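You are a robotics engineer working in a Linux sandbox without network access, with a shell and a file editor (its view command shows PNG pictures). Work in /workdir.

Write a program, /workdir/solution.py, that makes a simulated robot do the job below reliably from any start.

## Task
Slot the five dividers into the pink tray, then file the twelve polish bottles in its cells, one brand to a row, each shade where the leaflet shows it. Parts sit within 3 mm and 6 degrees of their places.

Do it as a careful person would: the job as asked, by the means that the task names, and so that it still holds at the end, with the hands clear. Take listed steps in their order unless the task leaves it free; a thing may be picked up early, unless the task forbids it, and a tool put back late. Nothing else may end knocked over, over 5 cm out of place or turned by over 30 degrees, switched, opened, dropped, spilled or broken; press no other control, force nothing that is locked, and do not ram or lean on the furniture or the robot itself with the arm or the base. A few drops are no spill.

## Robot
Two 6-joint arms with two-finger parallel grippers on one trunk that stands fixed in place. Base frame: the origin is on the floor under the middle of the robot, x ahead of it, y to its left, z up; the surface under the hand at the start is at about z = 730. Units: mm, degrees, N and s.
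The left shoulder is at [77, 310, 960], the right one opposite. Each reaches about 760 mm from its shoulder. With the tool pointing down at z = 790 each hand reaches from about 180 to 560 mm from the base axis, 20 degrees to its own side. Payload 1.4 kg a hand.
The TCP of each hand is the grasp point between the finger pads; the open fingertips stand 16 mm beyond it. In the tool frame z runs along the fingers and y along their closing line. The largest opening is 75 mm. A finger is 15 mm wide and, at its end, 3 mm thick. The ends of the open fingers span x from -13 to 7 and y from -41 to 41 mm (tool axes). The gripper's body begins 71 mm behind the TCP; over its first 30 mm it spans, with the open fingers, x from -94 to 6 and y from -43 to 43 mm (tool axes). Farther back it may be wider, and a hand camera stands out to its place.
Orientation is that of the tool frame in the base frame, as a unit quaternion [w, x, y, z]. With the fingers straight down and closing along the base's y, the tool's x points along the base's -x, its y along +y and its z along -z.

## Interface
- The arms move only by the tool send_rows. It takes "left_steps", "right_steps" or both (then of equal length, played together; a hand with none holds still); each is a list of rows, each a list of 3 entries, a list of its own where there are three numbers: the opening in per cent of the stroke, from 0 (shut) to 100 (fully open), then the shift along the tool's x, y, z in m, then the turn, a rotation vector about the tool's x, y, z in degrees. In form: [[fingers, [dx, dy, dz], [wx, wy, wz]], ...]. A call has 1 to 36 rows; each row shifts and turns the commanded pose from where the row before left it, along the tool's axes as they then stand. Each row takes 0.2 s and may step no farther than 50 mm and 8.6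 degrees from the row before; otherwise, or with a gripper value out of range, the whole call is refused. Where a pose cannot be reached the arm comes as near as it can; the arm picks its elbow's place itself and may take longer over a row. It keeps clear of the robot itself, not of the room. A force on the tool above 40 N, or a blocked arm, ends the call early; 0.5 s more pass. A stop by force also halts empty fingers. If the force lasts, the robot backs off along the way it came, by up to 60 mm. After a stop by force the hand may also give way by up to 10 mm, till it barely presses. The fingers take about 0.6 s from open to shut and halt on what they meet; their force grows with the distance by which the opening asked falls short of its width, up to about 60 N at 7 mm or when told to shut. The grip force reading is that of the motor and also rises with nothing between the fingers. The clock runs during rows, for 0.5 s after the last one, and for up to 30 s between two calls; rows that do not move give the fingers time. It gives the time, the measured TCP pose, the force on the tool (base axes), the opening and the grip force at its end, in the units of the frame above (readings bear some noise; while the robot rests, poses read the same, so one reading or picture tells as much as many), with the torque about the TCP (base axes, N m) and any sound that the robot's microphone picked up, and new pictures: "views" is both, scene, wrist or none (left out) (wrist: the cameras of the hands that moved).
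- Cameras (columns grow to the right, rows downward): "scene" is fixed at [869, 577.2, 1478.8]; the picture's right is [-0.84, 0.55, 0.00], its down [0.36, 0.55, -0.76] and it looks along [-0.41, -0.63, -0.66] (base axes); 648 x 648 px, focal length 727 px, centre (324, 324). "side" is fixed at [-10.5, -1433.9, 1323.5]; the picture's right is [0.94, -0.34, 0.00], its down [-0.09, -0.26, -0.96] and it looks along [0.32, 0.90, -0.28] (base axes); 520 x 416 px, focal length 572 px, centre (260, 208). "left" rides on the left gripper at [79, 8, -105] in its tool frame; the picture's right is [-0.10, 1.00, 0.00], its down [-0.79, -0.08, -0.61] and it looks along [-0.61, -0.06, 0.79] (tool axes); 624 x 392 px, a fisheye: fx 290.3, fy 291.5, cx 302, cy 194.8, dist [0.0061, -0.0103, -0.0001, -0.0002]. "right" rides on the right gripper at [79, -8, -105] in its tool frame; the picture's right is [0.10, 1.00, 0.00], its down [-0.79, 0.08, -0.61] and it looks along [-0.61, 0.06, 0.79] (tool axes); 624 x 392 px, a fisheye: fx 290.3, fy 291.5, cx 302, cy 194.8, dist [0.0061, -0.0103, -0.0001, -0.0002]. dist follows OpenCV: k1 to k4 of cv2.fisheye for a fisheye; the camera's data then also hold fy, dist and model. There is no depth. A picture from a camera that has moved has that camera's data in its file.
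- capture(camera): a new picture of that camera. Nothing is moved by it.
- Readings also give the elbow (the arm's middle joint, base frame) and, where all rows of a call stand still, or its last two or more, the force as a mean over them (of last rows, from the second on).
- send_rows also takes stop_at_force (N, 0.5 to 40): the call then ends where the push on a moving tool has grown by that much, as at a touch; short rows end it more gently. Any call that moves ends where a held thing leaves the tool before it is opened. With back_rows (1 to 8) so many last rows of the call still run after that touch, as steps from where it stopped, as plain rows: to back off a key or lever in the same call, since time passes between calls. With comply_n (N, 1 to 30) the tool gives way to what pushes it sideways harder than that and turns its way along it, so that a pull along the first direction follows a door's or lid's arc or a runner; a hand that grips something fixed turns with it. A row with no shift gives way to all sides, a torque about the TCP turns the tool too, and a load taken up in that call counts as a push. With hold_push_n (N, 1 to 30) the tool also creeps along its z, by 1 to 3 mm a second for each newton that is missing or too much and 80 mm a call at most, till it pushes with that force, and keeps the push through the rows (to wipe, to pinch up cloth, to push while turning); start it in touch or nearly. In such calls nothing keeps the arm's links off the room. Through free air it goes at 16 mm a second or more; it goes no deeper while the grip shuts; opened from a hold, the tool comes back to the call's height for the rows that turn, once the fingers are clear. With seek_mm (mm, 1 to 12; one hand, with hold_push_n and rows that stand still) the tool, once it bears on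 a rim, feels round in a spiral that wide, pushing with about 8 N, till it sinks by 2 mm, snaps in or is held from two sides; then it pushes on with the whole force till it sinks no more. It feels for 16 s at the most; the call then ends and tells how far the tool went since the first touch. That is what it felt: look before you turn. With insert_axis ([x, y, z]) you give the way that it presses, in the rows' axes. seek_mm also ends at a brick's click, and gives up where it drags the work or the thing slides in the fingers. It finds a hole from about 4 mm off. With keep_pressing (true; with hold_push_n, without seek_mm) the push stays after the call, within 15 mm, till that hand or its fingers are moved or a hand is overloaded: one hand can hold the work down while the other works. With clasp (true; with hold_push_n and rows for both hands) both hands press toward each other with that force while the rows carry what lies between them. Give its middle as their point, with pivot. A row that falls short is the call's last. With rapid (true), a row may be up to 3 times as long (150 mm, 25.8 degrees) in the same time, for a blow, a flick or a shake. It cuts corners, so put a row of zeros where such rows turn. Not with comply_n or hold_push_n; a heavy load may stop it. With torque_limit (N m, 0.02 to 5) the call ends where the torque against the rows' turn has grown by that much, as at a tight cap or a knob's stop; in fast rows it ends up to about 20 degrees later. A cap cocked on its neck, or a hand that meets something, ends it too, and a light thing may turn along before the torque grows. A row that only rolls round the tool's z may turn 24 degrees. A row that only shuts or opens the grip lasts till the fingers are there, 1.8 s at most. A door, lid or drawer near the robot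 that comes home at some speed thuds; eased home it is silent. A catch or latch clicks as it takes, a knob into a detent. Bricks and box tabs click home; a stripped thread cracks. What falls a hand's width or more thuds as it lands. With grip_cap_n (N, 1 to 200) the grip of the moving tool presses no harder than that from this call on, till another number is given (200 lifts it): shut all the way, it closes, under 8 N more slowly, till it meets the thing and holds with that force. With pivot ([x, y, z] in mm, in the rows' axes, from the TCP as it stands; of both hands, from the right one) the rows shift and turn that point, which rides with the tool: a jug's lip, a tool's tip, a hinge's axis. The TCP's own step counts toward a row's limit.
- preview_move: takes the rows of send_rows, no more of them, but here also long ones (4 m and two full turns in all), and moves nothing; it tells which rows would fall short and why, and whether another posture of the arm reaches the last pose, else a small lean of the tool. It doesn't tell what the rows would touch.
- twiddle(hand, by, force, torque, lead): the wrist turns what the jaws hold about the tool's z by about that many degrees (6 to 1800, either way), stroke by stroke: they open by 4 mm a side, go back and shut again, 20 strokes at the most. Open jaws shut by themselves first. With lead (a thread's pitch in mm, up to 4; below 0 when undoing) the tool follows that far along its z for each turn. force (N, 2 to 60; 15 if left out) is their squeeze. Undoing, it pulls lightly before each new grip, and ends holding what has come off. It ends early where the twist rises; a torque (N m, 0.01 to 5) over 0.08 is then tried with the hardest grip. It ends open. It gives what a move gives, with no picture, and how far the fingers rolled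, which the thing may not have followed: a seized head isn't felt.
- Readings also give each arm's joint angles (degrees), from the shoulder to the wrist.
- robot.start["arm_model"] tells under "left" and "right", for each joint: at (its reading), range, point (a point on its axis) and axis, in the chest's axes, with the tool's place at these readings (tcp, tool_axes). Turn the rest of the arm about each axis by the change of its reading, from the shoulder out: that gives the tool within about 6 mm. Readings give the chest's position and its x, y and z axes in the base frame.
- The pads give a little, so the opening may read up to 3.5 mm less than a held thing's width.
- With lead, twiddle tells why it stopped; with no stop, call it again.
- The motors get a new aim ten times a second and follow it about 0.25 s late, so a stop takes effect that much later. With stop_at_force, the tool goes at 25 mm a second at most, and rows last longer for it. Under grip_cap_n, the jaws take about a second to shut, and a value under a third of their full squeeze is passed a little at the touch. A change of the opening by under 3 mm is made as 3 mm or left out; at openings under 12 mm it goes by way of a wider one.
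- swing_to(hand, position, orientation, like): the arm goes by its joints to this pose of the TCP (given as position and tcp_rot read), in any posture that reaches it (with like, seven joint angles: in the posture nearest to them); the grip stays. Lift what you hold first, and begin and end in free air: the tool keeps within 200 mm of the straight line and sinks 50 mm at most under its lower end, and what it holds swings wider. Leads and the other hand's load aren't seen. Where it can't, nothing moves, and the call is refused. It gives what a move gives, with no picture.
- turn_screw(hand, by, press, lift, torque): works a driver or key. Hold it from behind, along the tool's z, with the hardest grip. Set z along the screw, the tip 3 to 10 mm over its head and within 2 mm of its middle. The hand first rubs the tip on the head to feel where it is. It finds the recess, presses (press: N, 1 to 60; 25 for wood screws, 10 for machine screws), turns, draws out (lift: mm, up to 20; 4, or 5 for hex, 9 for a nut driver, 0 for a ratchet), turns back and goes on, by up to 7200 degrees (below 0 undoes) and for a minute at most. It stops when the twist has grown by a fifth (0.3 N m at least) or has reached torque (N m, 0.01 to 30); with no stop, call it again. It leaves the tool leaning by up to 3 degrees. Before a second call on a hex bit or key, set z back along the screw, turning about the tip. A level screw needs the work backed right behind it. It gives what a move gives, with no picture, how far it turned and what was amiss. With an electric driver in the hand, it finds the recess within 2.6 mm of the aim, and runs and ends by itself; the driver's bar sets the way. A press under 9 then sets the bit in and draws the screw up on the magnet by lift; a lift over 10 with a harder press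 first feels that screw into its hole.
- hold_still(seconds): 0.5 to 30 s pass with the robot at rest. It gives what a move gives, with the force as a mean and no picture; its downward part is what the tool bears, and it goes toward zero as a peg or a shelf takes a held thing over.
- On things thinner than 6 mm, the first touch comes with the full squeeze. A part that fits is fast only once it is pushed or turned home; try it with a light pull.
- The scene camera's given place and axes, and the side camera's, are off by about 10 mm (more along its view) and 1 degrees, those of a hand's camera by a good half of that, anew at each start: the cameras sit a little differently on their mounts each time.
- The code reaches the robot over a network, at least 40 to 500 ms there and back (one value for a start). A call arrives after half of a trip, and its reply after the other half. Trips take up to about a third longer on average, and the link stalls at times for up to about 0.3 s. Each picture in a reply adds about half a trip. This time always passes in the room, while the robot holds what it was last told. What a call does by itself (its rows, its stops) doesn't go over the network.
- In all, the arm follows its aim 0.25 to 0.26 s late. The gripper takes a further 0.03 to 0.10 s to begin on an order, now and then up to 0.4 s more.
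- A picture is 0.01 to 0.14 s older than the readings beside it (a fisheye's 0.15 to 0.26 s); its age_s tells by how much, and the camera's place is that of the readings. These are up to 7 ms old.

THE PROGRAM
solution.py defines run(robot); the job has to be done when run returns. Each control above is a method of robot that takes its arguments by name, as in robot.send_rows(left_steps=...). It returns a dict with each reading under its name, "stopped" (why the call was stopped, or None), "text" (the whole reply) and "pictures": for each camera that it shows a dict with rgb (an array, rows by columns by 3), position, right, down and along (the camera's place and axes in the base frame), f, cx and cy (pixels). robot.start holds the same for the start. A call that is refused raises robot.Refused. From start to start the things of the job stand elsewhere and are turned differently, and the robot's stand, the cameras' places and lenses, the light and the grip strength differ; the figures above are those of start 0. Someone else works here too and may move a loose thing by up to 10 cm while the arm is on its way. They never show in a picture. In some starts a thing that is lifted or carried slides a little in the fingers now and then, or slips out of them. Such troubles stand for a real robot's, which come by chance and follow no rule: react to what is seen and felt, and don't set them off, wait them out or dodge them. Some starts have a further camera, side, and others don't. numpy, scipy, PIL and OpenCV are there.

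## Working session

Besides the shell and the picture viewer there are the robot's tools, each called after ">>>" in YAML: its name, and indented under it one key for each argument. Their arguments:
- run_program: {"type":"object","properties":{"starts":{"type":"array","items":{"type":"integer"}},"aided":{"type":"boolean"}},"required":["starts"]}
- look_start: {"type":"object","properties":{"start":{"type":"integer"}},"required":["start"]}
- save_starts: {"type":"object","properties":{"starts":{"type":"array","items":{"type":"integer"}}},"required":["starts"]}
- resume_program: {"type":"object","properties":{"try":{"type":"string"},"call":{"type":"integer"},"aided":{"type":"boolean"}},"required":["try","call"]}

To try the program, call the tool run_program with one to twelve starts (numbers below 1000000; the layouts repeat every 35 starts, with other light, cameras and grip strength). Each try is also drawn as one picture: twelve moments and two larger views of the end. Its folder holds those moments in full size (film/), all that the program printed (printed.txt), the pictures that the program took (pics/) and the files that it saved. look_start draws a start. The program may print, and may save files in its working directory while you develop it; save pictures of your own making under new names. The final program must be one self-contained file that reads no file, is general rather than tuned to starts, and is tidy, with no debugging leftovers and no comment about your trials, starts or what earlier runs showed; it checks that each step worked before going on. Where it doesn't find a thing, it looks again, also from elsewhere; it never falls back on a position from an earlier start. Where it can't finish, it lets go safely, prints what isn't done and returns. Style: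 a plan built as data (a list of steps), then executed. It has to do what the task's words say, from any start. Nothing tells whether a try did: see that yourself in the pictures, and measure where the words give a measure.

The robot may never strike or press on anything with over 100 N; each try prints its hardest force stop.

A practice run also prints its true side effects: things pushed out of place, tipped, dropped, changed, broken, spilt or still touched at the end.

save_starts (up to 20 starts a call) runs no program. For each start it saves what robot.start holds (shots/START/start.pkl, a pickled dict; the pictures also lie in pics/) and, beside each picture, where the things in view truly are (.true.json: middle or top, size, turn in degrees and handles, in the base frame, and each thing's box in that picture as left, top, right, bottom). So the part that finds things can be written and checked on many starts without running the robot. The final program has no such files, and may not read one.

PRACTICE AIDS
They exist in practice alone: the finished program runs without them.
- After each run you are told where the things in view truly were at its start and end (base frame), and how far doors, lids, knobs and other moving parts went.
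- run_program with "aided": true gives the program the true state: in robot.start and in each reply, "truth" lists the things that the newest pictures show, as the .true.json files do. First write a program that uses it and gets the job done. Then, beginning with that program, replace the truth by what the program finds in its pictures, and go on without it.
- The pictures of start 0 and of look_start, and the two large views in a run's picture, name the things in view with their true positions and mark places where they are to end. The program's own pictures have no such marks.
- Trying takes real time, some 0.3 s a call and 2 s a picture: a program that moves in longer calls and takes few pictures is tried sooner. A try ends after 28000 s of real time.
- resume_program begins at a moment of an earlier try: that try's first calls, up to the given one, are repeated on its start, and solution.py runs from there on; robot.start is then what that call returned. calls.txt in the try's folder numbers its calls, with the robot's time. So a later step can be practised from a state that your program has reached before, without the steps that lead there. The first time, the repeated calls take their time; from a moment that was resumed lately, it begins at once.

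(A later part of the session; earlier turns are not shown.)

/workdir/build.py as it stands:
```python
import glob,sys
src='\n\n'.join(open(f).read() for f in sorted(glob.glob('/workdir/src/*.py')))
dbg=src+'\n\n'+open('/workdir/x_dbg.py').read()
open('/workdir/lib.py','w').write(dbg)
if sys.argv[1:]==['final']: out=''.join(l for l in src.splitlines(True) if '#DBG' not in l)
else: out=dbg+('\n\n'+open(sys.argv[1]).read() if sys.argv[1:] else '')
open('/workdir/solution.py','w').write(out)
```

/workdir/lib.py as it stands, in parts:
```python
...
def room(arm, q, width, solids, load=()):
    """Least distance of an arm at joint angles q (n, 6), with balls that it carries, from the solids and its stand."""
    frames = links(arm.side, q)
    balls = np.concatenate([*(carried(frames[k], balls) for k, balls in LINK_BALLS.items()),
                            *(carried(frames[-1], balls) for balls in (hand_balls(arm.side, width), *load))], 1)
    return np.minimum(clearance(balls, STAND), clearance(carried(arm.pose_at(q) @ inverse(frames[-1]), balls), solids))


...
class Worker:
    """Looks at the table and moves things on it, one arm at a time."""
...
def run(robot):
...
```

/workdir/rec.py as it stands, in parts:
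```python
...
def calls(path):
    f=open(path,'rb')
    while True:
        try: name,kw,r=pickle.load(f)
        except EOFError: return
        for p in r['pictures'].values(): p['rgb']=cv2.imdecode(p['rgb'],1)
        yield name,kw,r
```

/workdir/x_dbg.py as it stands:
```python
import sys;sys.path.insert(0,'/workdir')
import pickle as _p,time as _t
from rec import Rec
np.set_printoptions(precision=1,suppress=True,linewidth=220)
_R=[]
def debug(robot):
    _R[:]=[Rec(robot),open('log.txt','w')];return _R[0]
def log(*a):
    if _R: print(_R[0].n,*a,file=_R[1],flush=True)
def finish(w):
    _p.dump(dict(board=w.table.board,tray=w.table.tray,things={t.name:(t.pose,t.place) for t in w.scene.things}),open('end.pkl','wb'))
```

```bash
cd /workdir && cat src/j_bottle.py src/l_search.py; python3 build.py; wc solution.py
```

```text
# ----------------------------------------------------------------- bottles

LIQUID_HEIGHT = 24.0


def perceived(colours):
    """Lab values of colours, with lightness counting half."""
    flat = np.float32(np.clip(colours, 0, 255) / 255).reshape(-1, 1, 3)
    return cv2.cvtColor(flat, cv2.COLOR_RGB2Lab).reshape(np.shape(colours)) * np.float32([0.5, 1, 1])


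PALETTE = perceived(grid(*[np.arange(4, 256, 8)] * 3))


def palette_index(colours):
    levels = np.clip(colours, 0, 255).astype(np.int32) >> 3
    return levels[..., 0] << 10 | levels[..., 1] << 5 | levels[..., 2]


def tone(colour, lights, wood=(0,), glare=(0,), tolerance=7.0):
    """For each palette entry, its likeness to a colour in several lights, with mirrored wood and glare on it."""
    light, wood, glare = grid(lights, wood, glare).T[..., None]
    looks = perceived((light * np.array(colour) + wood * WOOD_COLOUR) * (1 - glare) + 235 * glare)
    apart = np.min([np.square(PALETTE - look).sum(1) for look in looks], 0)
    return np.float32(1 / (1 + apart / (2 * tolerance ** 2)) ** 2)


GROUND = np.max([tone(WOOD_COLOUR, (0.7, 0.85, 1, 1.15, 1.3), tolerance=4), tone(MAT_COLOUR, (0.7, 0.85, 1, 1.2), tolerance=3),
                 tone((235, 230, 225), (0.7, 0.85, 1, 1.1), tolerance=4), tone((235, 65, 155), (0.5, 0.7, 0.9, 1.1))], 0)


def hull_points(profile, squareness=2.0, depth=1.0):
    """Points round a convex body, from its half widths at several heights and the shape of its section."""
    circle = heading(np.arange(4, 360, 9.0))[:, :2]
    section = circle / np.linalg.norm(circle, squareness, axis=1, keepdims=True) * [1, depth]
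    return np.vstack([np.c_[half * section, np.full(len(section), z)] for z, half in profile])


def silhouettes(parts, eye, spacing=2.0):
    """The edges of stacked convex parts that can be seen from the eye; glass hides nothing."""
    sight = unit(40 * Z - eye)
    across = unit(np.cross(sight, X if abs(sight[2]) > 0.7 else Z))
    axes = np.stack([across, np.cross(sight, across), sight], 1)

    def flat(points):
        seen = (points - eye) @ axes
        return seen[:, :2] / seen[:, 2:] * np.linalg.norm(40 * Z - eye)

    lines, covers = [], []
    for kind in sorted(parts, key=lambda kind: abs(np.clip(eye[2], *parts[kind][[0, -1], 2]) - eye[2]) - (kind == 'glass')):
        order = cv2.convexHull(np.float32(flat(parts[kind])), returnPoints=False).ravel()
        loop = parts[kind][np.r_[order, order[0]]]
        corners = flat(loop)
        sides = np.diff(corners, axis=0)
        run = np.r_[0, np.cumsum(np.linalg.norm(sides, axis=1))]
        at = np.linspace(0, run[-1], int(run[-1] / spacing), endpoint=False)
        points = np.stack([np.interp(at, run, loop[:, k]) for k in range(3)], 1)
        line = Outline(points, unit(np.roll(points, -1, 0) - np.roll(points, 1, 0)), unit(points.mean(0) - points),
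                       np.full(len(points), kind))
        for normals, limits in covers:
            line = line.only((flat(line.points) @ normals.T - limits).max(1, initial=-1) > 1)
        lines.append(line)
        if kind != 'glass':
            normals = unit(sides[:, ::-1] * [1, -1])
            covers.append((normals, (normals * corners[:-1]).sum(1)))
    return Outline.join(lines)


class Brand:
    """The make of a bottle: its size, the white ring on its top, its parts, and the colours of cap and collar."""

    def __init__(self, size, turns, ring, parts, tones):
        self.half, self.height = np.array(size[:2]) / 2, size[2]
        self.turns, self.parts, self.tones = turns, parts, tones
        self.neck, self.width = parts['cap'][0, 2], 2 * parts['cap'][0, 0]
        circle = heading(np.arange(0, 360, 18.0))
        self.ring = Outline(ring[0] * circle + ring[1] * Z, np.cross(Z, circle), -circle, np.full(len(circle), 'ring'))
        marks = [np.vstack([grid([16, 24, 31], [0.7 * self.half[1]], [-50, 0, 50], [0.06]),
                            grid([16, 28], [self.half[0] + 3], [-90, 90], [-0.06])]),
                 grid(self.neck + np.array([5, 15, 25]), [self.width / 2], [-40, 0, 40], [0.035 * ('cap' in tones)]),
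                 grid([self.neck - 2], [self.width / 2], [-50, 0, 50], [0.06 * ('collar' in tones)]),
                 grid([self.height], [3], [0, 120, 240], [0.07])]
        self.marks, self.mark_parts = np.vstack(marks), np.repeat(range(len(marks)), [len(part) for part in marks])
        girth = self.half[0] * (1.12 if 'glass' in parts else 1)
        self.solids = [Solid.upright((girth, girth), 0, self.neck - 3, girth),
                       Solid.upright((self.width / 2,) * 2, self.neck - 3, self.height, self.width / 2)]

    def standing_grips(self):
        azimuth, tilt = grid(np.arange(0, 360, 10), [-20, -10, 0, 10, 20, 28, 35, 41, 47, 53]).T
        poses = pinch((self.height - 12) * Z, azimuth, tilt, 11)
        return Grips(poses, poses, np.full(len(poses), self.width), np.abs(tilt - 15) / 15)

    def lying_grips(self):
        """Pinches on the cap or the body of a bottle that lies with its x downward."""
        height, flip, swing, tilt, beyond = grid([self.height - 12, self.neck + 12, 28, 17, 7], [-1, 1], [-24, -12, 0, 12, 24],
                                                 np.r_[-50:41:10, 45, 49, 53], [7, 2]).T
        on_cap = height > self.neck
        poses = pinch(height[:, None] * Z, 90 - 90 * flip + swing, tilt + 90 * flip, beyond)
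        cost = np.abs(swing) / 8 + (7 - beyond) / 2 + ~on_cap * (2 + (28 - height) / 10)
        grips = Grips(poses, poses, np.where(on_cap, self.width, 2 * self.half[1]), cost)
        return grips[~on_cap | (clearance(carried(poses, hand_balls(0, self.width)), self.solids[:1]) > 0)]


BLACK_TONE = tone((22, 18, 15), (0.6, 1, 1.6), glare=(0, 0.1))
SILVER = Brand((33, 31, 80), (0, 180), (8.1, 79.4), {
    'glass': hull_points([(0, 15.4), (2, 16.3), (20, 16), (32, 15.3), (39, 13.5), (43, 10)], 5, 0.93),
    'liquid': hull_points([(7.8, 10.5), (20, 13.1), (30, 14.1), (36, 13.7), (43.6, 9.3)], 2.65, 0.94),
    'collar': hull_points([(44.8, 10), (48.5, 10)]),
    'cap': hull_points([(48.5, 9), (79.3, 9)])}, {'collar': BLACK_TONE})
BLACK = Brand((29, 29, 84), range(0, 360, 15), (7, 84), {
    'liquid': hull_points([(5.2, 10.5), (14, 10.9), (24, 10.5), (34, 10), (39.4, 6.3)]),
    'collar': hull_points([(40, 8.7), (44, 8.7)]),
    'cap': hull_points([(44, 8.4), (83.5, 8.4)])}, {'collar': tone((50, 110, 110), (0.6, 1, 1.3)), 'cap': BLACK_TONE})
GOLD = Brand((26, 26, 72), range(0, 360, 90), (7, 72), {
    'glass': hull_points([(0, 12.3), (2, 12.9), (33, 12.9), (36, 12), (38.5, 8)], 7),
    'liquid': hull_points([(7.6, 6.5), (20, 9.5), (28, 10.1), (32, 10.1), (36, 7)], 4),
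    'cap': hull_points([(38.6, 8.5), (71.5, 8.5)])}, {'cap': tone((150, 95, 30), (0.6, 0.8, 1, 1.25, 1.5), glare=(0, 0.15))})


class Bottle:
    """One shade of a brand."""
    descent, aim, ends = (44, -1.5), 1.6, grid([0], [0], [0, 40])

    def __init__(self, brand, colour):
        self.brand, self.printed = brand, perceived(0.8 * np.array(colour) + 15)
        self.tones = dict(brand.tones, liquid=tone(colour, (0.35, 0.5, 0.7), (0.03, 0.2), (0, 0.15)),
                          ring=tone(colour, (0.8, 1.05), glare=(0, 0.2, 0.4, 0.55)))
        like = np.array([self.tones.get(kind, np.full(len(PALETTE), 0.2)) for kind in ('liquid', 'cap', 'collar', 'ring')])
        self.odds = np.float32(like / (like + GROUND + 0.3))
        self.solids, self.turns, self.middle = brand.solids, brand.turns, brand.height / 2 * Z

    def grips(self, pose):
        return self.brand.standing_grips() if is_upright(pose) else self.brand.lying_grips()

    def fit(self, pose, views, table, reaches=(5, 3, 2, 1.5)):
        """The pose that the edges show, and its match; a bottle stands level unless a tilt fits far better."""
        about = pose @ shift(LIQUID_HEIGHT * Z)
        if not is_upright(pose):
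            return refine(self, pose, views, (3, 6, 6, 12, 6, 0.02), reaches, about)
        level = flat_pose(*pose[:2, 3], table.footing(pose[:3, 3]), bearing(pose[:3, 0]))
        standing = refine(self, level, views, (6, 6, 0.05, 0.02, 0.02, 0.02), reaches)
        if standing[1].share > 0.55:
            return standing
        tilted = refine(self, pose, views, (6, 6, 3, 6, 6, 0.02), reaches, about)
        return tilted if tilted[1].share > standing[1].share + 0.1 else standing

    def fit_held(self, pose, view):
        return refine(self, pose, [view], (2, 0.7, 2.5, 0.5, 4, 0.5), (6, 4, 2.5, 1.5, 1), view.tool)

    def face_score(self, pose, view):
        """How plainly a view shows edges where those of the glass's foot and of the liquid would be."""
        outline = silhouettes(self.brand.parts, apply(inverse(pose), view.eye), 1.5)
        outline = outline.only(np.isin(outline.kinds, ('glass', 'liquid')))
        lines = Profiles(view, outline.placed(pose), 0)
        looks = cv2.blur(perceived(lines.colours), (1, 5))
        step = np.linalg.norm(lines.rise(looks, 1) + lines.rise(looks, 2), axis=-1)[:, 0] / 2
        ridge = np.linalg.norm(lines.at(looks, 0) - (lines.at(looks, 3) + lines.at(looks, -3)) / 2, axis=-1)[:, 0]
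        edge = np.hypot(step, ridge)
        glass = lines.shown[:, 0] & (outline.kinds == 'glass') & (outline.points[:, 2] < 18)
        liquid = lines.shown[:, 0] & (outline.kinds == 'liquid')
        return (edge / (edge + 3))[glass].sum() / max(glass.sum(), 10) + 0.1 * step[liquid].sum() / max(liquid.sum(), 10)

    def fit_faces(self, pose, views):
        """The pose of a standing bottle, turned as the views show its flat faces."""
        yaws = np.arange(0, self.turns[1], 6.0)
        scores = np.zeros(len(yaws))
        for view in views:
            own = refine(self, pose, [view], (0.7, 0.7, 0.05, 0.02, 0.02, 0.02), (1.5, 1))[0]
            scores += [self.face_score(own @ turn(2, yaw), view) for yaw in yaws]
        fine = np.arange(0, self.turns[1], 0.25)
        smooth = np.exp(-0.5 * (wrap(fine[:, None] - yaws, self.turns[1]) / 7.5) ** 2) @ scores
        return pose @ turn(2, fine[smooth.argmax()])

    def outline(self, eye, spacing):
        outline = silhouettes({kind: part for kind, part in self.brand.parts.items() if kind != 'glass'}, eye, spacing)
        if unit(eye - self.brand.height * Z)[2] < 0.25:
            return outline
        return Outline.join([outline.only(outline.points[:, 2] < self.brand.height - 2), self.brand.ring])

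    def match_edges(self, view, pose, reach):
        outline = self.outline(apply(inverse(pose), view.eye), max(2.0, 2.5 / view.scale_at(pose[:3, 3])))
        lines = Profiles(view, outline.placed(pose), max(reach, 1.5))
        index, looks = palette_index(lines.colours), perceived(lines.colours)
        like = np.full(index.shape, 0.2, np.float32)
        for kind, likeness in self.tones.items():
            like[outline.kinds == kind] = likeness[index[outline.kinds == kind]]
        inside, outside = np.maximum(lines.at(like, 3), lines.at(like, 5)), lines.at(like, -4)
        step = np.linalg.norm(lines.rise(looks), axis=-1) * np.sqrt(inside) * (inside >= outside)
        white = lines.colours.min(-1)
        ridge = 0.2 * (lines.at(white, 0) - np.maximum(lines.at(white, -4), lines.at(white, 4))) * np.sqrt(lines.at(like, 6))
        found, pixels = lines.best(np.where((outline.kinds == 'ring')[:, None], ridge, step), 3.5)
        return outline.points[found], pixels[found], lines.normals[found], view.shows(lines.pixels).sum()


BOTTLES = {'red': Bottle(SILVER, (215, 35, 25)), 'grey': Bottle(SILVER, (150, 175, 190)),
           'pink': Bottle(SILVER, (240, 125, 175)), 'blue': Bottle(SILVER, (20, 50, 175)),
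           'orange': Bottle(BLACK, (235, 100, 25)), 'white': Bottle(BLACK, (225, 222, 220)),
           'purple': Bottle(BLACK, (90, 30, 150)), 'green': Bottle(BLACK, (40, 150, 55)),
           'yellow': Bottle(GOLD, (230, 195, 30)), 'teal': Bottle(GOLD, (15, 135, 145)),
           'brown': Bottle(GOLD, (85, 40, 25)), 'black': Bottle(GOLD, (28, 26, 28))}
# ------------------------------------------------------- looking for bottles


def likeness(shape, poses, views):
    """For each pose, how much the colours in the views are those of the bottle's parts there, and not beside it."""
    total, weight = np.zeros((2, len(poses)))
    height, radius, angle, share = shape.brand.marks.T
    axis, middle = poses[:, None, :3, 2], apply(poses, height[:, None] * Z)
    ahead, aside = (radius[:, None] * heading(angle)).T[:2, :, None]
    for view in views:
        sight = unit(view.eye - middle[:, :1])
        across = unit(np.cross(axis, sight))
        pixels = view.project(middle + ahead * np.cross(across, axis) + aside * across)
        shown = share * view.shows(pixels) * (((sight * axis).sum(-1) > 0.3) | (height < shape.brand.height - 1))
        shown *= min(view.scale_at(middle[0, 0]), 1.5) ** 2
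        total += (shown * shape.odds[shape.brand.mark_parts, palette_index(view.colours(pixels))]).sum(1)
        weight += np.maximum(shown, 0).sum(1)
    return total / (weight + 0.2)


class Floor:
    """The area in which things may be, with the colours that the views show at several heights over it."""
    CELL = 4.0

    def __init__(self, views, board, sheet):
        along, across = np.arange(-190, 341, self.CELL), np.arange(-420, 421, self.CELL)
        self.points = apply(board, grid(along, across, [-BOARD_TOP])).reshape(len(along), -1, 3)
        foot = apply(inverse(sheet @ inverse(Leaflet.FOOT)), self.points)
        self.open = (foot[..., 0] < 0) | (np.abs(foot[..., 1]) > Leaflet.HALF_WIDTH)
        self.views, self.levels = views, {}

    def evidence(self, odds, height, size):
        """Map of how well the views agree, at a height, on colours with high odds."""
        if height not in self.levels:
            points = self.points + height * Z
            pixels = [view.project(points) for view in self.views]
            self.levels[height] = (np.int16([palette_index(view.colours(at)) for view, at in zip(self.views, pixels)]),
                                   np.float32([view.shows(at) * np.minimum(view.scale_at(points), 1.5) ** 2
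                                               for view, at in zip(self.views, pixels)]))
        index, weight = self.levels[height]
        return cv2.blur((odds[index] * weight).sum(0) / (weight.sum(0) + 0.1), (size, size))

    def peaks(self, evidence, count):
        evidence = evidence * self.open
        evidence *= evidence >= cv2.dilate(evidence, np.ones((7, 7), np.uint8))
        return self.points.reshape(-1, 3)[np.argsort(-evidence.ravel())[:count]]

    def standing_spots(self, shape):
        liquid, cap, _, disc = shape.odds
        stack = self.evidence(liquid, 760, 4) * self.evidence(cap, 790, 2) * self.evidence(disc, 733 + shape.brand.height, 2)
        return self.peaks(stack - cv2.blur(stack, (15, 15)), 6)

    def lying_spots(self, shape):
        neck = self.evidence(shape.odds[1], 746, 3) if 'cap' in shape.tones else self.evidence(shape.odds[2], 746, 2)
        neck = cv2.morphologyEx(neck, cv2.MORPH_TOPHAT, np.ones((7, 7), np.uint8))
        near = cv2.dilate(neck, cv2.getStructuringElement(cv2.MORPH_ELLIPSE, (19, 19)))
        return self.peaks(self.evidence(shape.odds[0], 746, 5) * near, 6)


def standing_guesses(shape, spots, views, table):
    """The likeliest upright poses near the spots."""
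    near = spots[:, None] + grid(np.arange(-6, 7, 3), np.arange(-6, 7, 3), [0])
    poses = shift(near * [1, 1, 0] + table.footing(near)[..., None] * Z)
    return likeliest(shape, poses, views, 3)


def lying_guesses(shape, spots, views, table):
    """The likeliest poses, each pointing another way, in which a bottle lies or leans with its liquid near the spots."""
    azimuth, swing, rise, x, y = grid(np.arange(0, 360, 30), [-8, 8], [0, 20], np.arange(-15, 16, 5), np.arange(-15, 16, 5)).T
    guesses = []
    for spot in spots:
        near = spot * [1, 1, 0] + np.c_[x, y, 0 * x]
        height = table.footing(near) + shape.brand.half[1] * np.cos(np.radians(rise)) + LIQUID_HEIGHT * np.sin(np.radians(rise))
        poses = shift(near + height[:, None] * Z) @ turn(2, azimuth + swing) @ turn(1, 90 - rise) @ shift(-LIQUID_HEIGHT * Z)
        guesses += likeliest(shape, poses.reshape(12, -1, 4, 4), views, 6)
    return likeliest(shape, np.array(guesses)[:, None], views, 12)


def likeliest(shape, groups, views, count):
    """The best pose of each of the best groups of poses."""
    scores = likeness(shape, groups.reshape(-1, 4, 4), views).reshape(len(groups), -1)
    return [groups[k, scores[k].argmax()] for k in np.argsort(-scores.max(1))[:count]]


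def find_bottles(names, views, table, sheet):
    """Poses of the bottles of these shades, wherever they stand or lie; those that aren't plain to see are left out."""
    floor, sightings, found = Floor(views, table.board, sheet), [], {}
    for spots, guesses, least in ((floor.standing_spots, standing_guesses, 0.17), (floor.lying_spots, lying_guesses, 0.07)):
        wanting = {BOTTLES[name].brand for name in names if name not in found}
        for shape in [BOTTLES[name] for name in names if BOTTLES[name].brand in wanting]:
            for guess in guesses(shape, spots(shape), views, table):
                pose, match = shape.fit(guess, closest(views, apply(guess, shape.middle)), table)
                sightings += [(likeness(other, pose[None], views)[0] * match.share, name, pose)
                              for name, other in BOTTLES.items() if other.brand is shape.brand]
        found = {}
        find_bottles.all=sightings;find_bottles.sc={} #DBG
        for score, name, pose in sorted(sightings, key=lambda sighting: -sighting[0]):
            taken = any(np.linalg.norm((pose - other) @ [0, 0, LIQUID_HEIGHT, 1]) < 20 for other in found.values())
            if score > least and name not in found and not taken:
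                found[name] = pose
                find_bottles.sc[name]=score #DBG
    return {name: pose for name, pose in found.items() if name in names}
 1934 11109 94714 solution.py
```

>>> run_program:
  starts: [0,4]

```text
start 0: the program crashed; ended at 3679 s after 1537 calls; force stops 0; side effects: none; picture: runs/021_start0/film.png
truly, at the start (base frame, mm): long divider middle [370.0, 70.0, 749.0], turned -90.0 degrees; long divider middle [407.0, 70.0, 749.0], turned -90.0 degrees; short divider middle [357.0, -100.0, 749.0], turned -90.0 degrees; short divider middle [390.0, -100.0, 749.0], turned -90.0 degrees; short divider middle [423.0, -100.0, 749.0], turned -90.0 degrees; polish bottle middle [672.0, -161.0, 770.0], turned 2.0 degrees; polish bottle middle [560.0, 125.0, 776.0], turned -5.0 degrees; polish bottle middle [553.0, -283.0, 776.0], turned -115.0 degrees; polish bottle middle [533.0, 198.0, 776.0], turned 99.0 degrees; polish bottle middle [470.0, 150.0, 778.0], turned -104.0 degrees; polish bottle middle [364.0, -259.0, 778.0], turned 21.0 degrees; polish bottle middle [561.0, 252.0, 778.0], turned -1.0 degrees; polish bottle middle [362.0, -206.0, 778.0], turned 114.0 degrees; polish bottle middle [644.0, -226.0, 772.0], turned -128.0 degrees; polish bottle middle [470.0, 225.0, 772.0], turned -83.0 degrees; polish bottle middle [578.0, -226.0, 772.0], turned -130.0 degrees
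truly, at the end (base frame, mm): long divider middle [356.0, 66.0, 744.0], turned -74.0 degrees; long divider middle [391.0, 70.0, 743.0], turned -90.0 degrees; short divider middle [360.0, -103.0, 759.0], turned -90.0 degrees; short divider middle [377.0, -102.0, 747.0], turned -90.0 degrees; short divider middle [423.0, -100.0, 749.0], turned -90.0 degrees; polish bottle middle [672.0, -161.0, 770.0], turned 2.0 degrees; polish bottle middle [370.0, 209.0, 763.0], turned -38.0 degrees; polish bottle middle [550.0, -283.0, 776.0], turned -115.0 degrees; polish bottle middle [533.0, 198.0, 776.0], turned 99.0 degrees; polish bottle middle [374.0, 191.0, 748.0], turned 92.0 degrees; polish bottle middle [364.0, -259.0, 778.0], turned 21.0 degrees; polish bottle middle [561.0, 252.0, 778.0], turned -1.0 degrees; polish bottle middle [362.0, -206.0, 778.0], turned 114.0 degrees; polish bottle middle [644.0, -226.0, 772.0], turned -127.0 degrees; polish bottle middle [470.0, 225.0, 772.0], turned -83.0 degrees; polish bottle middle [578.0, -226.0, 772.0], turned -129.0 degrees
st position: [0.1, 0.0, 960.0]
chest axes: [[1.0, 0.0, 0.0], [0.0, 1.0, 0.0], [0.0, 0.0, 1.0]]
Traceback (most recent call last):
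  File "solution.py", line 1886, in put_in_place
    self.carry(move)
    ~~~~~~~~~~^^^^^^
  File "solution.py", line 1865, in carry
    self.bring(move, move.target)
    ~~~~~~~~~~^^^^^^^^^^^^^^^^^^^
  File "solution.py", line 1837, in bring
    self.travel(arm, arm.joints_for(aim(shape.descent[0]) @ inverse(self.hold)), 0, self.scene.solids(thing), load)
    ~~~~~~~~~~~^^^^^^^^^^^^^^^^^^^^^^^^^^^^^^^^^^^^^^^^^^^^^^^^^^^^^^^^^^^^^^^^^^^^^^^^^^^^^^^^^^^^^^^^^^^^^^^^^^^^
  File "solution.py", line 1702, in travel
    arm.swing(stations, opening)
    ~~~~~~~~~^^^^^^^^^^^^^^^^^^^
  File "solution.py", line 662, in swing
    self.follow(path, opening)
    ~~~~~~~~~~~^^^^^^^^^^^^^^^
  File "solution.py", line 646, in follow
    self.send(commands + commands[-1:], opening, **options)
    ~~~~~~~~~^^^^^^^^^^^^^^^^^^^^^^^^^^^^^^^^^^^^^^^^^^^^^^
  File "solution.py", line 634, in send
    raise Mishap(f'the {self.name} arm stopped short: {reply["stopped"] or "out of reach"}')
<run_path>.Mishap: the left arm stopped short: out of reach

During handling of the above exception, another exception occurred:

Traceback (most recent call last):
  File "solution.py", line 1918, in run
    if not worker.put_in_place(thing):
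           ~~~~~~~~~~~~~~~~~~~^^^^^^^
  File "solution.py", line 1891, in put_in_place
    self.release(self.busy, move.grip)
    ~~~~~~~~~~~~^^^^^^^^^^^^^^^^^^^^^^
  File "solution.py", line 1813, in release
    arm.glide(raised(arm.pose, HOVER), 7)
    ~~~~~~~~~^^^^^^^^^^^^^^^^^^^^^^^^^^^^
  File "solution.py", line 653, in glide
    self.follow(self.joints_for(inverse(self.trim) @ nudged(start, np.arange(1, rows + 1)[:, None] / rows * step), 3))
    ~~~~~~~~~~~^^^^^^^^^^^^^^^^^^^^^^^^^^^^^^^^^^^^^^^^^^^^^^^^^^^^^^^^^^^^^^^^^^^^^^^^^^^^^^^^^^^^^^^^^^^^^^^^^^^^^^^
  File "solution.py", line 646, in follow
    self.send(commands + commands[-1:], opening, **options)
    ~~~~~~~~~^^^^^^^^^^^^^^^^^^^^^^^^^^^^^^^^^^^^^^^^^^^^^^
  File "solution.py", line 634, in send
    raise Mishap(f'the {self.name} arm stopped short: {reply["stopped"] or "out of reach"}')
<run_path>.Mishap: the left arm stopped short: out of reach

start 4: the program crashed; ended at 3889 s after 1451 calls; force stops 0; side effects: none; picture: runs/021_start4/film.png
truly, at the start (base frame, mm): long divider middle [270.0, 20.0, 749.0], turned -90.0 degrees; long divider middle [307.0, 20.0, 749.0], turned -90.0 degrees; short divider middle [257.0, -150.0, 749.0], turned -90.0 degrees; short divider middle [290.0, -150.0, 749.0], turned -90.0 degrees; short divider middle [323.0, -150.0, 749.0], turned -90.0 degrees; polish bottle middle [440.0, -230.0, 776.0], turned -90.0 degrees; polish bottle middle [516.0, 86.0, 776.0], turned 31.0 degrees; polish bottle middle [441.0, -318.0, 776.0], turned -104.0 degrees; polish bottle middle [510.0, 153.0, 776.0], turned -39.0 degrees; polish bottle middle [370.0, 100.0, 778.0], turned -104.0 degrees; polish bottle middle [302.0, -351.0, 778.0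], turned -53.0 degrees; polish bottle middle [533.0, 216.0, 778.0], turned 22.0 degrees; polish bottle middle [491.0, -411.0, 742.0], turned -180.0 degrees; polish bottle middle [615.0, -322.0, 743.0], turned -155.0 degrees; polish bottle middle [391.0, 157.0, 772.0], turned 72.0 degrees; polish bottle middle [536.0, -239.0, 772.0], turned -38.0 degrees
truly, at the end (base frame, mm): long divider middle [272.0, 25.0, 759.0], turned -90.0 degrees; long divider middle [310.0, 24.0, 759.0], turned -90.0 degrees; short divider middle [272.0, -145.0, 748.0], turned -91.0 degrees; short divider middle [310.0, -142.0, 745.0], turned -90.0 degrees; short divider middle [296.0, -134.0, 745.0], turned -99.0 degrees; polish bottle middle [342.0, -266.0, 751.0], turned 124.0 degrees; polish bottle middle [516.0, 86.0, 776.0], turned 31.0 degrees; polish bottle middle [441.0, -318.0, 776.0], turned -104.0 degrees; polish bottle middle [510.0, 153.0, 776.0], turned -39.0 degrees; polish bottle middle [370.0, 100.0, 778.0], turned -104.0 degrees; polish bottle middle [302.0, -351.0, 778.0], turned -53.0 degrees; polish bottle middle [533.0, 216.0, 778.0], turned 22.0 degrees; polish bottle middle [491.0, -411.0, 742.0], turned -180.0 degrees; polish bottle middle [615.0, -322.0, 743.0], turned -155.0 degrees; polish bottle middle [391.0, 157.0, 772.0], turned 72.0 degrees; polish bottle middle [536.0, -239.0, 772.0], turned -38.0 degrees
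 position: [0.2, 0.0, 959.8]
chest axes: [[1.0, 0.0, 0.0], [0.0, 1.0, 0.0], [0.0, 0.0, 1.0]]
Traceback (most recent call last):
  File "solution.py", line 1886, in put_in_place
    self.carry(move)
    ~~~~~~~~~~^^^^^^
  File "solution.py", line 1865, in carry
    self.bring(move, move.target)
    ~~~~~~~~~~^^^^^^^^^^^^^^^^^^^
  File "solution.py", line 1837, in bring
    self.travel(arm, arm.joints_for(aim(shape.descent[0]) @ inverse(self.hold)), 0, self.scene.solids(thing), load)
    ~~~~~~~~~~~^^^^^^^^^^^^^^^^^^^^^^^^^^^^^^^^^^^^^^^^^^^^^^^^^^^^^^^^^^^^^^^^^^^^^^^^^^^^^^^^^^^^^^^^^^^^^^^^^^^^
  File "solution.py", line 1702, in travel
    arm.swing(stations, opening)
    ~~~~~~~~~^^^^^^^^^^^^^^^^^^^
  File "solution.py", line 662, in swing
    self.follow(path, opening)
    ~~~~~~~~~~~^^^^^^^^^^^^^^^
  File "solution.py", line 646, in follow
    self.send(commands + commands[-1:], opening, **options)
    ~~~~~~~~~^^^^^^^^^^^^^^^^^^^^^^^^^^^^^^^^^^^^^^^^^^^^^^
  File "solution.py", line 634, in send
    raise Mishap(f'the {self.name} arm stopped short: {reply["stopped"] or "out of reach"}')
<run_path>.Mishap: the right arm stopped short: out of reach

During handling of the above exception, another exception occurred:

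Traceback (most recent call last):
  File "solution.py", line 1918, in run
    if not worker.put_in_place(thing):
           ~~~~~~~~~~~~~~~~~~~^^^^^^^
  File "solution.py", line 1891, in put_in_place
    self.release(self.busy, move.grip)
    ~~~~~~~~~~~~^^^^^^^^^^^^^^^^^^^^^^
  File "solution.py", line 1813, in release
    arm.glide(raised(arm.pose, HOVER), 7)
    ~~~~~~~~~^^^^^^^^^^^^^^^^^^^^^^^^^^^^
  File "solution.py", line 653, in glide
    self.follow(self.joints_for(inverse(self.trim) @ nudged(start, np.arange(1, rows + 1)[:, None] / rows * step), 3))
    ~~~~~~~~~~~^^^^^^^^^^^^^^^^^^^^^^^^^^^^^^^^^^^^^^^^^^^^^^^^^^^^^^^^^^^^^^^^^^^^^^^^^^^^^^^^^^^^^^^^^^^^^^^^^^^^^^^
  File "solution.py", line 646, in follow
    self.send(commands + commands[-1:], opening, **options)
    ~~~~~~~~~^^^^^^^^^^^^^^^^^^^^^^^^^^^^^^^^^^^^^^^^^^^^^^
  File "solution.py", line 634, in send
    raise Mishap(f'the {self.name} arm stopped short: {reply["stopped"] or "out of reach"}')
<run_path>.Mishap: the right arm stopped short: out of reach
```

```bash
cd /workdir && head -c 9000 runs/021_start0/log.txt; ls runs/021_start0
```

```text
27 found divider 1 (array([404.8,  85.1, 749. ]), array([ 0., -0.,  1.]))
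27 found divider 2 (array([441.8,  85.1, 749. ]), array([ 0., -0.,  1.]))
27 found divider 3 (array([424.9, -84.3, 749. ]), array([ 0., -0.,  1.]))
27 found divider 4 (array([458. , -84.3, 749. ]), array([0., 0., 1.]))
27 found divider 5 (array([391.8, -84.4, 749. ]), array([-0., -0.,  1.]))
27 found pink (array([ 588.2, -268.1,  776. ]), array([0., 0., 1.]))
27 found grey (array([595.1, 141.8, 776. ]), array([0., 0., 1.]))
27 found blue (array([567.8, 212.5, 776. ]), array([0., 0., 1.]))
27 found red (array([ 707.9, -144.8,  770. ]), array([ 0., -0.,  1.]))
27 found purple (array([595.5, 267.1, 778. ]), array([ 0., -0.,  1.]))
27 found white (array([ 398.7, -243.8,  778. ]), array([-0.,  0.,  1.]))
27 found green (array([ 396.5, -190.6,  778. ]), array([0., 0., 1.]))
27 found orange (array([504.9, 165.5, 778. ]), array([-0.,  0.,  1.]))
27 found brown (array([ 613.1, -210.8,  772. ]), array([0., 0., 1.]))
27 found teal (array([505. , 240.1, 772. ]), array([-0., -0.,  1.]))
27 found black (array([440.8, 221.1, 772. ]), array([-0., -0.,  1.]))
27 found yellow (array([ 679.2, -210.4,  772. ]), array([ 0., -0.,  1.]))
27 MOVE divider 1 left 8.6 grip [52.4 -0.  25.4] [-0.7  0.  -0.7] to [611.    2.6 740. ] [0. 0. 1.]
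30 look left b0.29 t0.26 trim [2.3 1.1 0.5 0.  0.2 0. ] tray [60.5  2.5  0.1]
30 recognise divider 1 [ 0.3  0.8 -0.  -0.  -0.  -0.1] 0.86 80
32 take divider 1 miss [ 1.  -0.9  0.4 -0.1  0.  -0.1] width 1.7/2.0
33 MISHAP the left arm has no free way
62 found divider 1 (array([441.8,  85.4, 749. ]), array([0., 0., 1.]))
62 found divider 2 (array([424.8, -95.9, 749. ]), array([ 0., -0.,  1.]))
62 found divider 3 (array([457.9, -84.7, 749. ]), array([ 0., -0.,  1.]))
62 found divider 4 (array([391.8, -84.8, 749. ]), array([0., 0., 1.]))
62 found divider 5 (array([525.4, -24.4, 749. ]), array([-0.,  0.,  1.]))
62 found pink (array([ 588.1, -267.9,  776. ]), array([0., 0., 1.]))
62 found grey (array([594.9, 139. , 776. ]), array([0., 0., 1.]))
62 found blue (array([568.3, 212.4, 776. ]), array([-0., -0.,  1.]))
62 found red (array([ 707.8, -145.3,  770. ]), array([ 0., -0.,  1.]))
62 found purple (array([595.9, 267.2, 778. ]), array([ 0., -0.,  1.]))
62 found white (array([ 398.6, -243.6,  778. ]), array([-0., -0.,  1.]))
62 found green (array([ 396.5, -190.7,  778. ]), array([-0.,  0.,  1.]))
62 found orange (array([505. , 166.5, 778. ]), array([-0.,  0.,  1.]))
62 found brown (array([ 613.1, -210.8,  772. ]), array([0., 0., 1.]))
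62 found teal (array([504.7, 239.6, 772. ]), array([-0., -0.,  1.]))
62 found black (array([441.1, 221.1, 772. ]), array([-0., -0.,  1.]))
62 found yellow (array([ 679.5, -210.2,  772. ]), array([-0., -0.,  1.]))
62 MOVE divider 1 left 8.4 grip [52.4 -0.  25.4] [-0.7  0.  -0.7] to [611.    1.5 740. ] [0. 0. 1.]
65 look left b0.00 t0.42 trim [ 0.9  0.2 -0.3  0.   0.1  0. ] tray [60.5  1.5  0.2]
65 recognise divider 1 [ 4.5 -0.3 -0.   0.   0.   2. ] 0.08 80
65 MISHAP the divider 1 is not where it was
92 found divider 1 (array([441.8,  85.5, 749. ]), array([0., 0., 1.]))
92 found divider 2 (array([424.8, -95.3, 749. ]), array([ 0., -0.,  1.]))
92 found divider 3 (array([391.8, -84.9, 749. ]), array([-0.,  0.,  1.]))
92 found divider 4 (array([457.9, -85. , 749. ]), array([ 0., -0.,  1.]))
92 found divider 5 None
92 found pink (array([ 588.1, -268. ,  776. ]), array([0., 0., 1.]))
92 found grey (array([594.9, 139.1, 776. ]), array([0., 0., 1.]))
92 found blue (array([568.3, 212.4, 776. ]), array([-0., -0.,  1.]))
92 found red (array([ 707.7, -145.5,  770. ]), array([ 0., -0.,  1.]))
92 found purple (array([595.8, 267.2, 778. ]), array([ 0., -0.,  1.]))
92 found white (array([ 398.7, -243.7,  778. ]), array([0., 0., 1.]))
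92 found green (array([ 396.6, -190.8,  778. ]), array([-0.,  0.,  1.]))
92 found orange (array([504.9, 166.1, 778. ]), array([-0.,  0.,  1.]))
92 found brown (array([ 613. , -210.7,  772. ]), array([ 0., -0.,  1.]))
92 found teal (array([504.7, 239.6, 772. ]), array([-0.,  0.,  1.]))
92 found black (array([441.1, 221. , 772. ]), array([-0., -0.,  1.]))
92 found yellow (array([ 679. , -210.3,  772. ]), array([ 0., -0.,  1.]))
92 MOVE divider 1 left 8.4 grip [52.4 -0.  25.4] [-0.7  0.  -0.7] to [611.1   1.4 740. ] [0. 0. 1.]
95 look left b0.01 t0.35 trim [-1.9  4.   2.2  0.1  0.4  0.1] tray [60.6  1.4  0.1]
95 recognise divider 1 [-0.9  5.6 -0.   0.  -0.  -1.6] 0.18 80
95 MISHAP the divider 1 is not where it was
122 found divider 1 (array([441.8,  85.3, 749. ]), array([0., 0., 1.]))
122 found divider 2 (array([424.7, -78.5, 749. ]), array([ 0., -0.,  1.]))
122 found divider 3 (array([391.8, -84.5, 749. ]), array([-0., -0.,  1.]))
122 found divider 4 (array([457.9, -84.3, 749. ]), array([ 0., -0.,  1.]))
122 found divider 5 (array([525.3, -24.1, 749. ]), array([0., 0., 1.]))
122 found pink (array([ 588.2, -268. ,  776. ]), array([ 0., -0.,  1.]))
122 found grey (array([594.9, 138.9, 776. ]), array([0., 0., 1.]))
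122 found blue (array([568.1, 212.3, 776. ]), array([-0., -0.,  1.]))
122 found red (array([ 707.7, -145.5,  770. ]), array([ 0., -0.,  1.]))
122 found purple (array([595.9, 267.2, 778. ]), array([ 0., -0.,  1.]))
122 found white (array([ 398.5, -243.7,  778. ]), array([0., 0., 1.]))
122 found green (array([ 396.4, -190.7,  778. ]), array([-0.,  0.,  1.]))
122 found orange (array([505. , 166.6, 778. ]), array([-0.,  0.,  1.]))
122 found brown (array([ 613.2, -210.6,  772. ]), array([ 0., -0.,  1.]))
122 found teal (array([504.7, 239.5, 772. ]), array([-0.,  0.,  1.]))
122 found black (array([441.1, 221. , 772. ]), array([-0., -0.,  1.]))
122 found yellow (array([ 679.3, -210.3,  772. ]), array([0., 0., 1.]))
122 MOVE divider 1 left 8.4 grip [52.4 -0.  25.4] [-0.7  0.  -0.7] to [611.1   1.4 740. ] [0. 0. 1.]
125 look left b0.01 t0.25 trim [ 0.7  0.7 -0.2 -0.2 -0.   0. ] tray [60.6  1.4  0.1]
125 recognise divider 1 [ 0.  0. -0.  0. -0.  0.] 0.00 80
125 MISHAP the divider 1 is not where it was
152 found divider 1 (array([441.8,  85.2, 749. ]), array([0., 0., 1.]))
152 found divider 2 (array([424.8, -93. , 749. ]), array([ 0., -0.,  1.]))
152 found divider 3 (array([391.8, -84.7, 749. ]), array([-0., -0.,  1.]))
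152 found divider 4 (array([457.9, -85.1, 749. ]), array([-0., -0.,  1.]))
152 found divider 5 (array([525.4, -23.3, 749. ]), array([-0.,  0.,  1.]))
152 found pink (array([ 588.1, -267.9,  776. ]), array([-0.,  0.,  1.]))
152 found grey (array([594.8, 138.9, 776. ]), array([-0.,  0.,  1.]))
152 found blue (array([568.4, 212.5, 776. ]), array([-0., -0.,  1.]))
152 found red (array([ 707.7, -145.7,  770. ]), array([ 0., -0.,  1.]))
152 found purple (array([595.8, 267.2, 778. ]), array([ 0., -0.,  1.]))
152 found white (array([ 398.6, -243.7,  778. ]), array([0., 0., 1.]))
152 found green (array([ 396.6, -190.8,  778. ]), array([-0.,  0.,  1.]))
152 found orange (array([504.9, 166.1, 778. ]), array([-0.,  0.,  1.]))
152 found brown (array([ 613.1, -210.7,  772. ]), array([ 0., -0.,  1.]))
152 found teal (array([504.7, 239.6, 772. ]), array([-0., -0.,  1.]))
152 found black (array([441.2, 221.1, 772. ]), array([-0., -0.,  1.]))
152 found yellow (array([ 679.1, -210.5,  772. ]), array([-0., -0.,  1.]))
152 MOVE divider 1 left 8.4 grip [52.4 -0.  25.4] [-0.7  0.  -0.7] to [611.1   1.1 740. ] [0. 0. 1.]
155 look left b0.00 t0.17 trim [ 1.9  1.6 -0.3 -0.3 -0.1  0.1] tray [60.6  1.   0.1]
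155 recognise divider 1 [ 0. -0. -0.  0. -0.  0.] 0.00 80
155 MISHAP the divider 1 is not where it was
182 found divider 1 (array([441.8,  85.3, 749. ]), array([0., 0., 1.]))
182 found divider 2 (array([424.8, -95.9, 749. ]), array([ 0., -0.,  1.]))
182 found divider 3 (array([457.9, -84.5, 749. ]), array([ 0., -0.,  1.]))
182 found divider 4 (array([391.8, -84.3, 749. ]), array([ 0., -0.,  1.]))
182 found divider 5 (array([525.4, -22. , 749. ]), array([-0.,  0.,  1.]))
182 found pink (array([ 588.1, -267.9,  776. ]), array([0., 0., 1.]))
182 found grey (array([594.9, 139. , 776. ]), array([0., 0., 1.]))
182 found blue (array([568.3, 212.4, 776. ]), array([-0., -0.,  1.]))
182 found red (array([ 707.6, -145.5,  770. ]), array([ 0., -0.,  1.]))
182 found purple (array([595.9, 267.3, 778. ]), array([ 0., -0.,  1.]))
182 found white (array([ 398.5, -243.5,  778. ]), array([-0.,  0.,  1.]))
182 found green (array([ 396.5, -190.6,  778. ]), array([-0.,  0.,  1.]))
182 found orange (array([504.9, 166.4, 778. ]), array([-0.,  0.,  1.]))
182 found brown (array([ 613. , -210.5,  772. ]), array([ 0., -0.,  1.]))
182 found teal (array([504.7, 239.6, 772. ]), array([-0., -0.,  1.]))
182 found black (array([441.2, 221. , 772. ]), array([-0., -0.,  1.]))
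182 found yellow (array([ 679.1, -210.3,  772. ]), array([-0., -0.,  1.]))
182 MOVE divider 1 left 8.4 grip [52.4 -0.  25.4] [-0.7  0.  -0.7] to [611.1   1.1 740. ] [0. 0. 1.]
185 look left b0.00 t0.46 trim [ 1.2  1.7 -0.  -0.2  0.2  0.1] tray [59.9 -0.4  0.3]
185 recognise divider 1 [ 6. calls.pkl
calls.txt
film
film.png
log.txt
pics
printed.txt
solution.py
```

```bash
cd /workdir && cat rec.py; ls -la runs/021_start0 runs/021_start4; ls runs/021_start0/pics | head -5; df -h /workdir | tail -1; head -40 runs/021_start0/calls.txt | cut -c1-150; grep -v found runs/021_start4/log.txt | head -30
```

```text
import pickle,cv2,numpy as np
class Rec:
    """records every call; pictures as png-coded bytes"""
    def __init__(s,robot):
        s.r=robot;s.start=robot.start;s.Refused=robot.Refused;s.f=open('calls.pkl','wb');s.n=0;s.put('start',{},s.start)
    def put(s,name,kw,r):
        r=dict(r);r['pictures']={k:dict(p,rgb=cv2.imencode('.png',p['rgb'])[1]) for k,p in (r.get('pictures') or {}).items()}
        pickle.dump((name,kw,r),s.f);s.f.flush();s.last=r
    def __getattr__(s,name):
        def call(**kw):
            r=getattr(s.r,name)(**kw);s.n+=1;s.put(name,kw,r)
            if r.get('stopped') or 'out of reach' in r['text']: print('CALL',s.n,r.get('stopped'),r['text'][-200:] if not r.get('stopped') else '')
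            return r
        return call
def calls(path):
    f=open(path,'rb')
    while True:
        try: name,kw,r=pickle.load(f)
        except EOFError: return
        for p in r['pictures'].values(): p['rgb']=cv2.imdecode(p['rgb'],1)
        yield name,kw,r
runs/021_start0:
total 257688
drwxr-xr-x  4 agent agent      4096 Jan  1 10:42 .
drwxr-xr-x 64 agent agent      4096 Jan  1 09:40 ..
-rw-r--r--  1 agent agent 262264156 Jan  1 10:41 calls.pkl
-rw-r--r--  1 agent agent     33937 Jan  1  1970 calls.txt
drwxr-xr-x  2 agent agent      4096 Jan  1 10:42 film
-rw-r--r--  1 agent agent   1326815 Jan  1  1970 film.png
-rw-r--r--  1 agent agent     67276 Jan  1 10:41 log.txt
drwxr-xr-x  2 agent agent     45056 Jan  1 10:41 pics
-rw-r--r--  1 agent agent      3817 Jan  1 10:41 printed.txt
-rw-r--r--  1 agent agent     94714 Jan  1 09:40 solution.py

runs/021_start4:
total 245008
drwxr-xr-x  4 agent agent      4096 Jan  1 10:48 .
drwxr-xr-x 64 agent agent      4096 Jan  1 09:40 ..
-rw-r--r--  1 agent agent 249339453 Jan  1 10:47 calls.pkl
-rw-r--r--  1 agent agent     31963 Jan  1  1970 calls.txt
drwxr-xr-x  2 agent agent      4096 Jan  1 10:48 film
-rw-r--r--  1 agent agent   1270392 Jan  1  1970 film.png
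-rw-r--r--  1 agent agent     58489 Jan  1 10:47 log.txt
drwxr-xr-x  2 agent agent     53248 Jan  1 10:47 pics
-rw-r--r--  1 agent agent      3237 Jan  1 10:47 printed.txt
-rw-r--r--  1 agent agent     94714 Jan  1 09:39 solution.py
000_left.json
000_left.png
000_right.json
000_right.png
000_scene.json
/dev/vda        252G  4.2G   77G   6% /
1 1.6 s swing_to
2 2.7 s swing_to
3 9.1 s send_rows
4 9.2 s capture
5 13.4 s send_rows
6 13.6 s capture
7 16.9 s send_rows
8 17.1 s capture
9 19.9 s send_rows
10 20.0 s capture
11 23.8 s send_rows
12 24.0 s capture
13 26.8 s send_rows
14 26.9 s capture
15 33.0 s send_rows
16 39.0 s send_rows
17 39.2 s capture
18 43.4 s send_rows
19 43.5 s capture
20 46.9 s send_rows
21 47.1 s capture
22 49.8 s send_rows
23 50.0 s capture
24 53.8 s send_rows
25 53.9 s capture
26 56.7 s send_rows
27 56.9 s capture
28 75.3 s send_rows
29 83.0 s send_rows
30 83.2 s capture
31 85.6 s send_rows
32 87.1 s send_rows
33 89.2 s send_rows
34 91.1 s send_rows
35 93.2 s send_rows
36 95.1 s send_rows
37 96.0 s swing_to
38 99.1 s send_rows
39 99.2 s capture
40 103.4 s send_rows
27 MOVE divider 1 right 1.0 grip [-22.8   0.   28. ] [ 0.1  0.  -1. ] to [474.9 -67.1 740. ] [0. 0. 1.]
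29 look right b0.57 t0.88 trim [-0.1 -0.4 -0.2  0.  -0.1 -0. ] tray [59.7  0.9 -0.1]
29 recognise divider 1 [-0.   1.   0.  -0.  -0.  -0.2] 0.86 80
31 take divider 1 miss [ 1.1  1.2  0.9 -0.   0.2  0.2] width 1.6/2.0
32 MISHAP the right arm has no free way
61 MOVE divider 1 right 1.0 grip [-22.8   0.   28. ] [ 0.1  0.  -1. ] to [475.  -67.6 740. ] [0. 0. 1.]
64 look right b0.56 t0.90 trim [-0.  -0.6 -0.1  0.1  0.  -0. ] tray [59.3  0.4 -0.2]
64 recognise divider 1 [-0.2  0.3  0.  -0.  -0.  -0.3] 0.82 80
66 take divider 1 miss [-0.1  0.2  0.2 -0.2  0.1  0.2] width 1.6/2.0
67 MISHAP the right arm has no free way
96 MOVE divider 1 right 1.5 grip [-22.8   0.   28. ] [ 0.1  0.  -1. ] to [474.8 -67.6 740. ] [0. 0. 1.]
99 look right b0.40 t0.89 trim [-0.2  0.2 -0.3  0.1 -0.   0. ] tray [59.4  0.3  0.1]
99 recognise divider 1 [-0.3  2.3  0.   0.  -0.  -0.2] 0.47 80
101 take divider 1 miss [ 0.5  1.6  0.2 -0.2  0.1 -0.3] width 1.6/2.0
102 MISHAP the right arm has no free way
131 MOVE divider 1 right 1.4 grip [-22.8   0.   28. ] [ 0.1  0.  -1. ] to [474.9 -67.5 740. ] [0. 0. 1.]
134 look right b0.33 t0.91 trim [-0.   0.4 -0.2  0.  -0.1 -0. ] tray [59.9  0.7 -0. ]
134 recognise divider 1 [ 0.1  7.9  0.   0.  -0.  -0.1] 0.49 80
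136 take divider 1 miss [ 1.7  0.8  1.4  0.  -0.  -0.2] width 1.6/2.0
137 MISHAP the right arm has no free way
166 MOVE divider 1 right 3.0 grip [-22.8   0.   28. ] [ 0.1  0.  -1. ] to [475.  -67.5 740. ] [0. 0. 1.]
169 look right b0.47 t0.75 trim [ 0.4 -0.1  0.4 -0.   0.1 -0. ] tray [60.7  0.7 -0.1]
169 recognise divider 1 [ 0.3 -0.   0.   0.   0.  -0.1] 0.44 80
171 take divider 1 miss [ 0.7  2.5  1.6 -0.2  0.   0.1] width 1.9/2.0
172 MISHAP the right arm has no free way
201 MOVE divider 1 right 2.2 grip [-22.8   0.   28. ] [ 0.1  0.  -1. ] to [475.1 -67.6 740. ] [0. 0. 1.]
204 look right b0.42 t0.82 trim [ 0.  -0.  -0.1 -0.  -0.   0. ] tray [59.8  0.4  0.1]
204 recognise divider 1 [-1.   4.1 -0.   0.   0.  -0.3] 0.51 80
206 take divider 1 miss [ 0.7  0.2 -1.3 -0.2  0.  -0. ] width 1.9/2.0
207 MISHAP the right arm has no free way
```

```bash
cd /workdir && cat > rp.py <<'E'
"""replay a recorded run through the current lib; returns the worker at call n"""
import os;os.environ.setdefault('OMP_NUM_THREADS','1');os.environ.setdefault('OPENBLAS_NUM_THREADS','1')
import sys,numpy as np
from rec import calls
class End(BaseException): pass
class Fake:
    class Refused(Exception): pass
    def __init__(s,path,stop):
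        s.it=calls(path);s.start=next(s.it)[2];s.n=0;s.stop=stop;s.last=s.start
    def __getattr__(s,name):
        def call(**kw):
            if s.n>=s.stop: raise End(name,kw)
            try: nm,k,r=next(s.it)
            except StopIteration: raise End(name,kw)
            if nm!=name: print('DIVERGED at',s.n+1,nm,name);raise End(name,kw)
            s.n+=1;s.last=r;s.kw=k
            return r
        return call
def replay(run,stop,L=None,quiet=False):
    if L is None: import lib as L
    f=Fake(f'/workdir/runs/{run}/calls.pkl',stop);keep=[]
    init=L.Worker.__init__
    def grab(s,r): init(s,r);keep.append(s)
    L.Worker.__init__=grab;L.debug=lambda r:r;L.finish=lambda w:None
    L.log=(lambda *a:None) if quiet else (lambda *a:print(f.n,*a))
    frames=[]
    try: L.run(f)
    except End:
        tb=sys.exc_info()[2]
        while tb: frames.append(tb.tb_frame);tb=tb.tb_next
    L.Worker.__init__=init
    w=keep[0];w.frames={fr.f_code.co_name:dict(fr.f_locals) for fr in frames}
    return w
def own(run):
    """the library as that run had it"""
    import importlib.util as u
    s=u.spec_from_file_location('own',f'/workdir/runs/{run}/solution.py');m=u.module_from_spec(s);sys.modules['own']=m;s.loader.exec_module(m);return m
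E
cat > t60.py <<'E'
from rp import *
import lib as L
from lib import *
r0=L.route
def r(arm,goal,width,solids,load=()):
    out=r0(arm,goal,width,solids,load)
    if out is None:
        ends=np.array([arm.link,goal]);print(ends,room(arm,ends,width,solids,load),room(arm,ends,width,solids))
        print([ (l.shape,l[:2]) for l in load])
    return out
L.route=r
w=replay('021_start4',32)
E
python3 t60.py 2>&1 | grep -v found
```

```text
27 MOVE divider 1 right 1.0 grip [-22.8   0.   28. ] [ 0.1  0.  -1. ] to [474.9 -67.1 740. ] [0. 0. 1.]
29 look right b0.57 t0.88 trim [-0.1 -0.4 -0.2  0.  -0.1 -0. ] tray [59.7  0.9 -0.1]
29 recognise divider 1 [-0.   1.   0.  -0.  -0.  -0.2] 0.86 80
31 take divider 1 miss [ 1.1  1.2  0.9 -0.   0.2  0.2] width 1.6/2.0
[[ 56.1  34.5 100.7  40.9  85.1 -31.1]
 [ 27.4 132.1  13.8 210.9  97.8  63.9]] [ 26.  -84.5] [ 39.2 -84.5]
[((84, 4), array([[-79.1,   0. ,  13.4,   4. ],
       [-78. ,   0. ,  20. ,   4. ]]))]
32 MISHAP the right arm has no free way
MISHAP 32 the right arm has no free way
```

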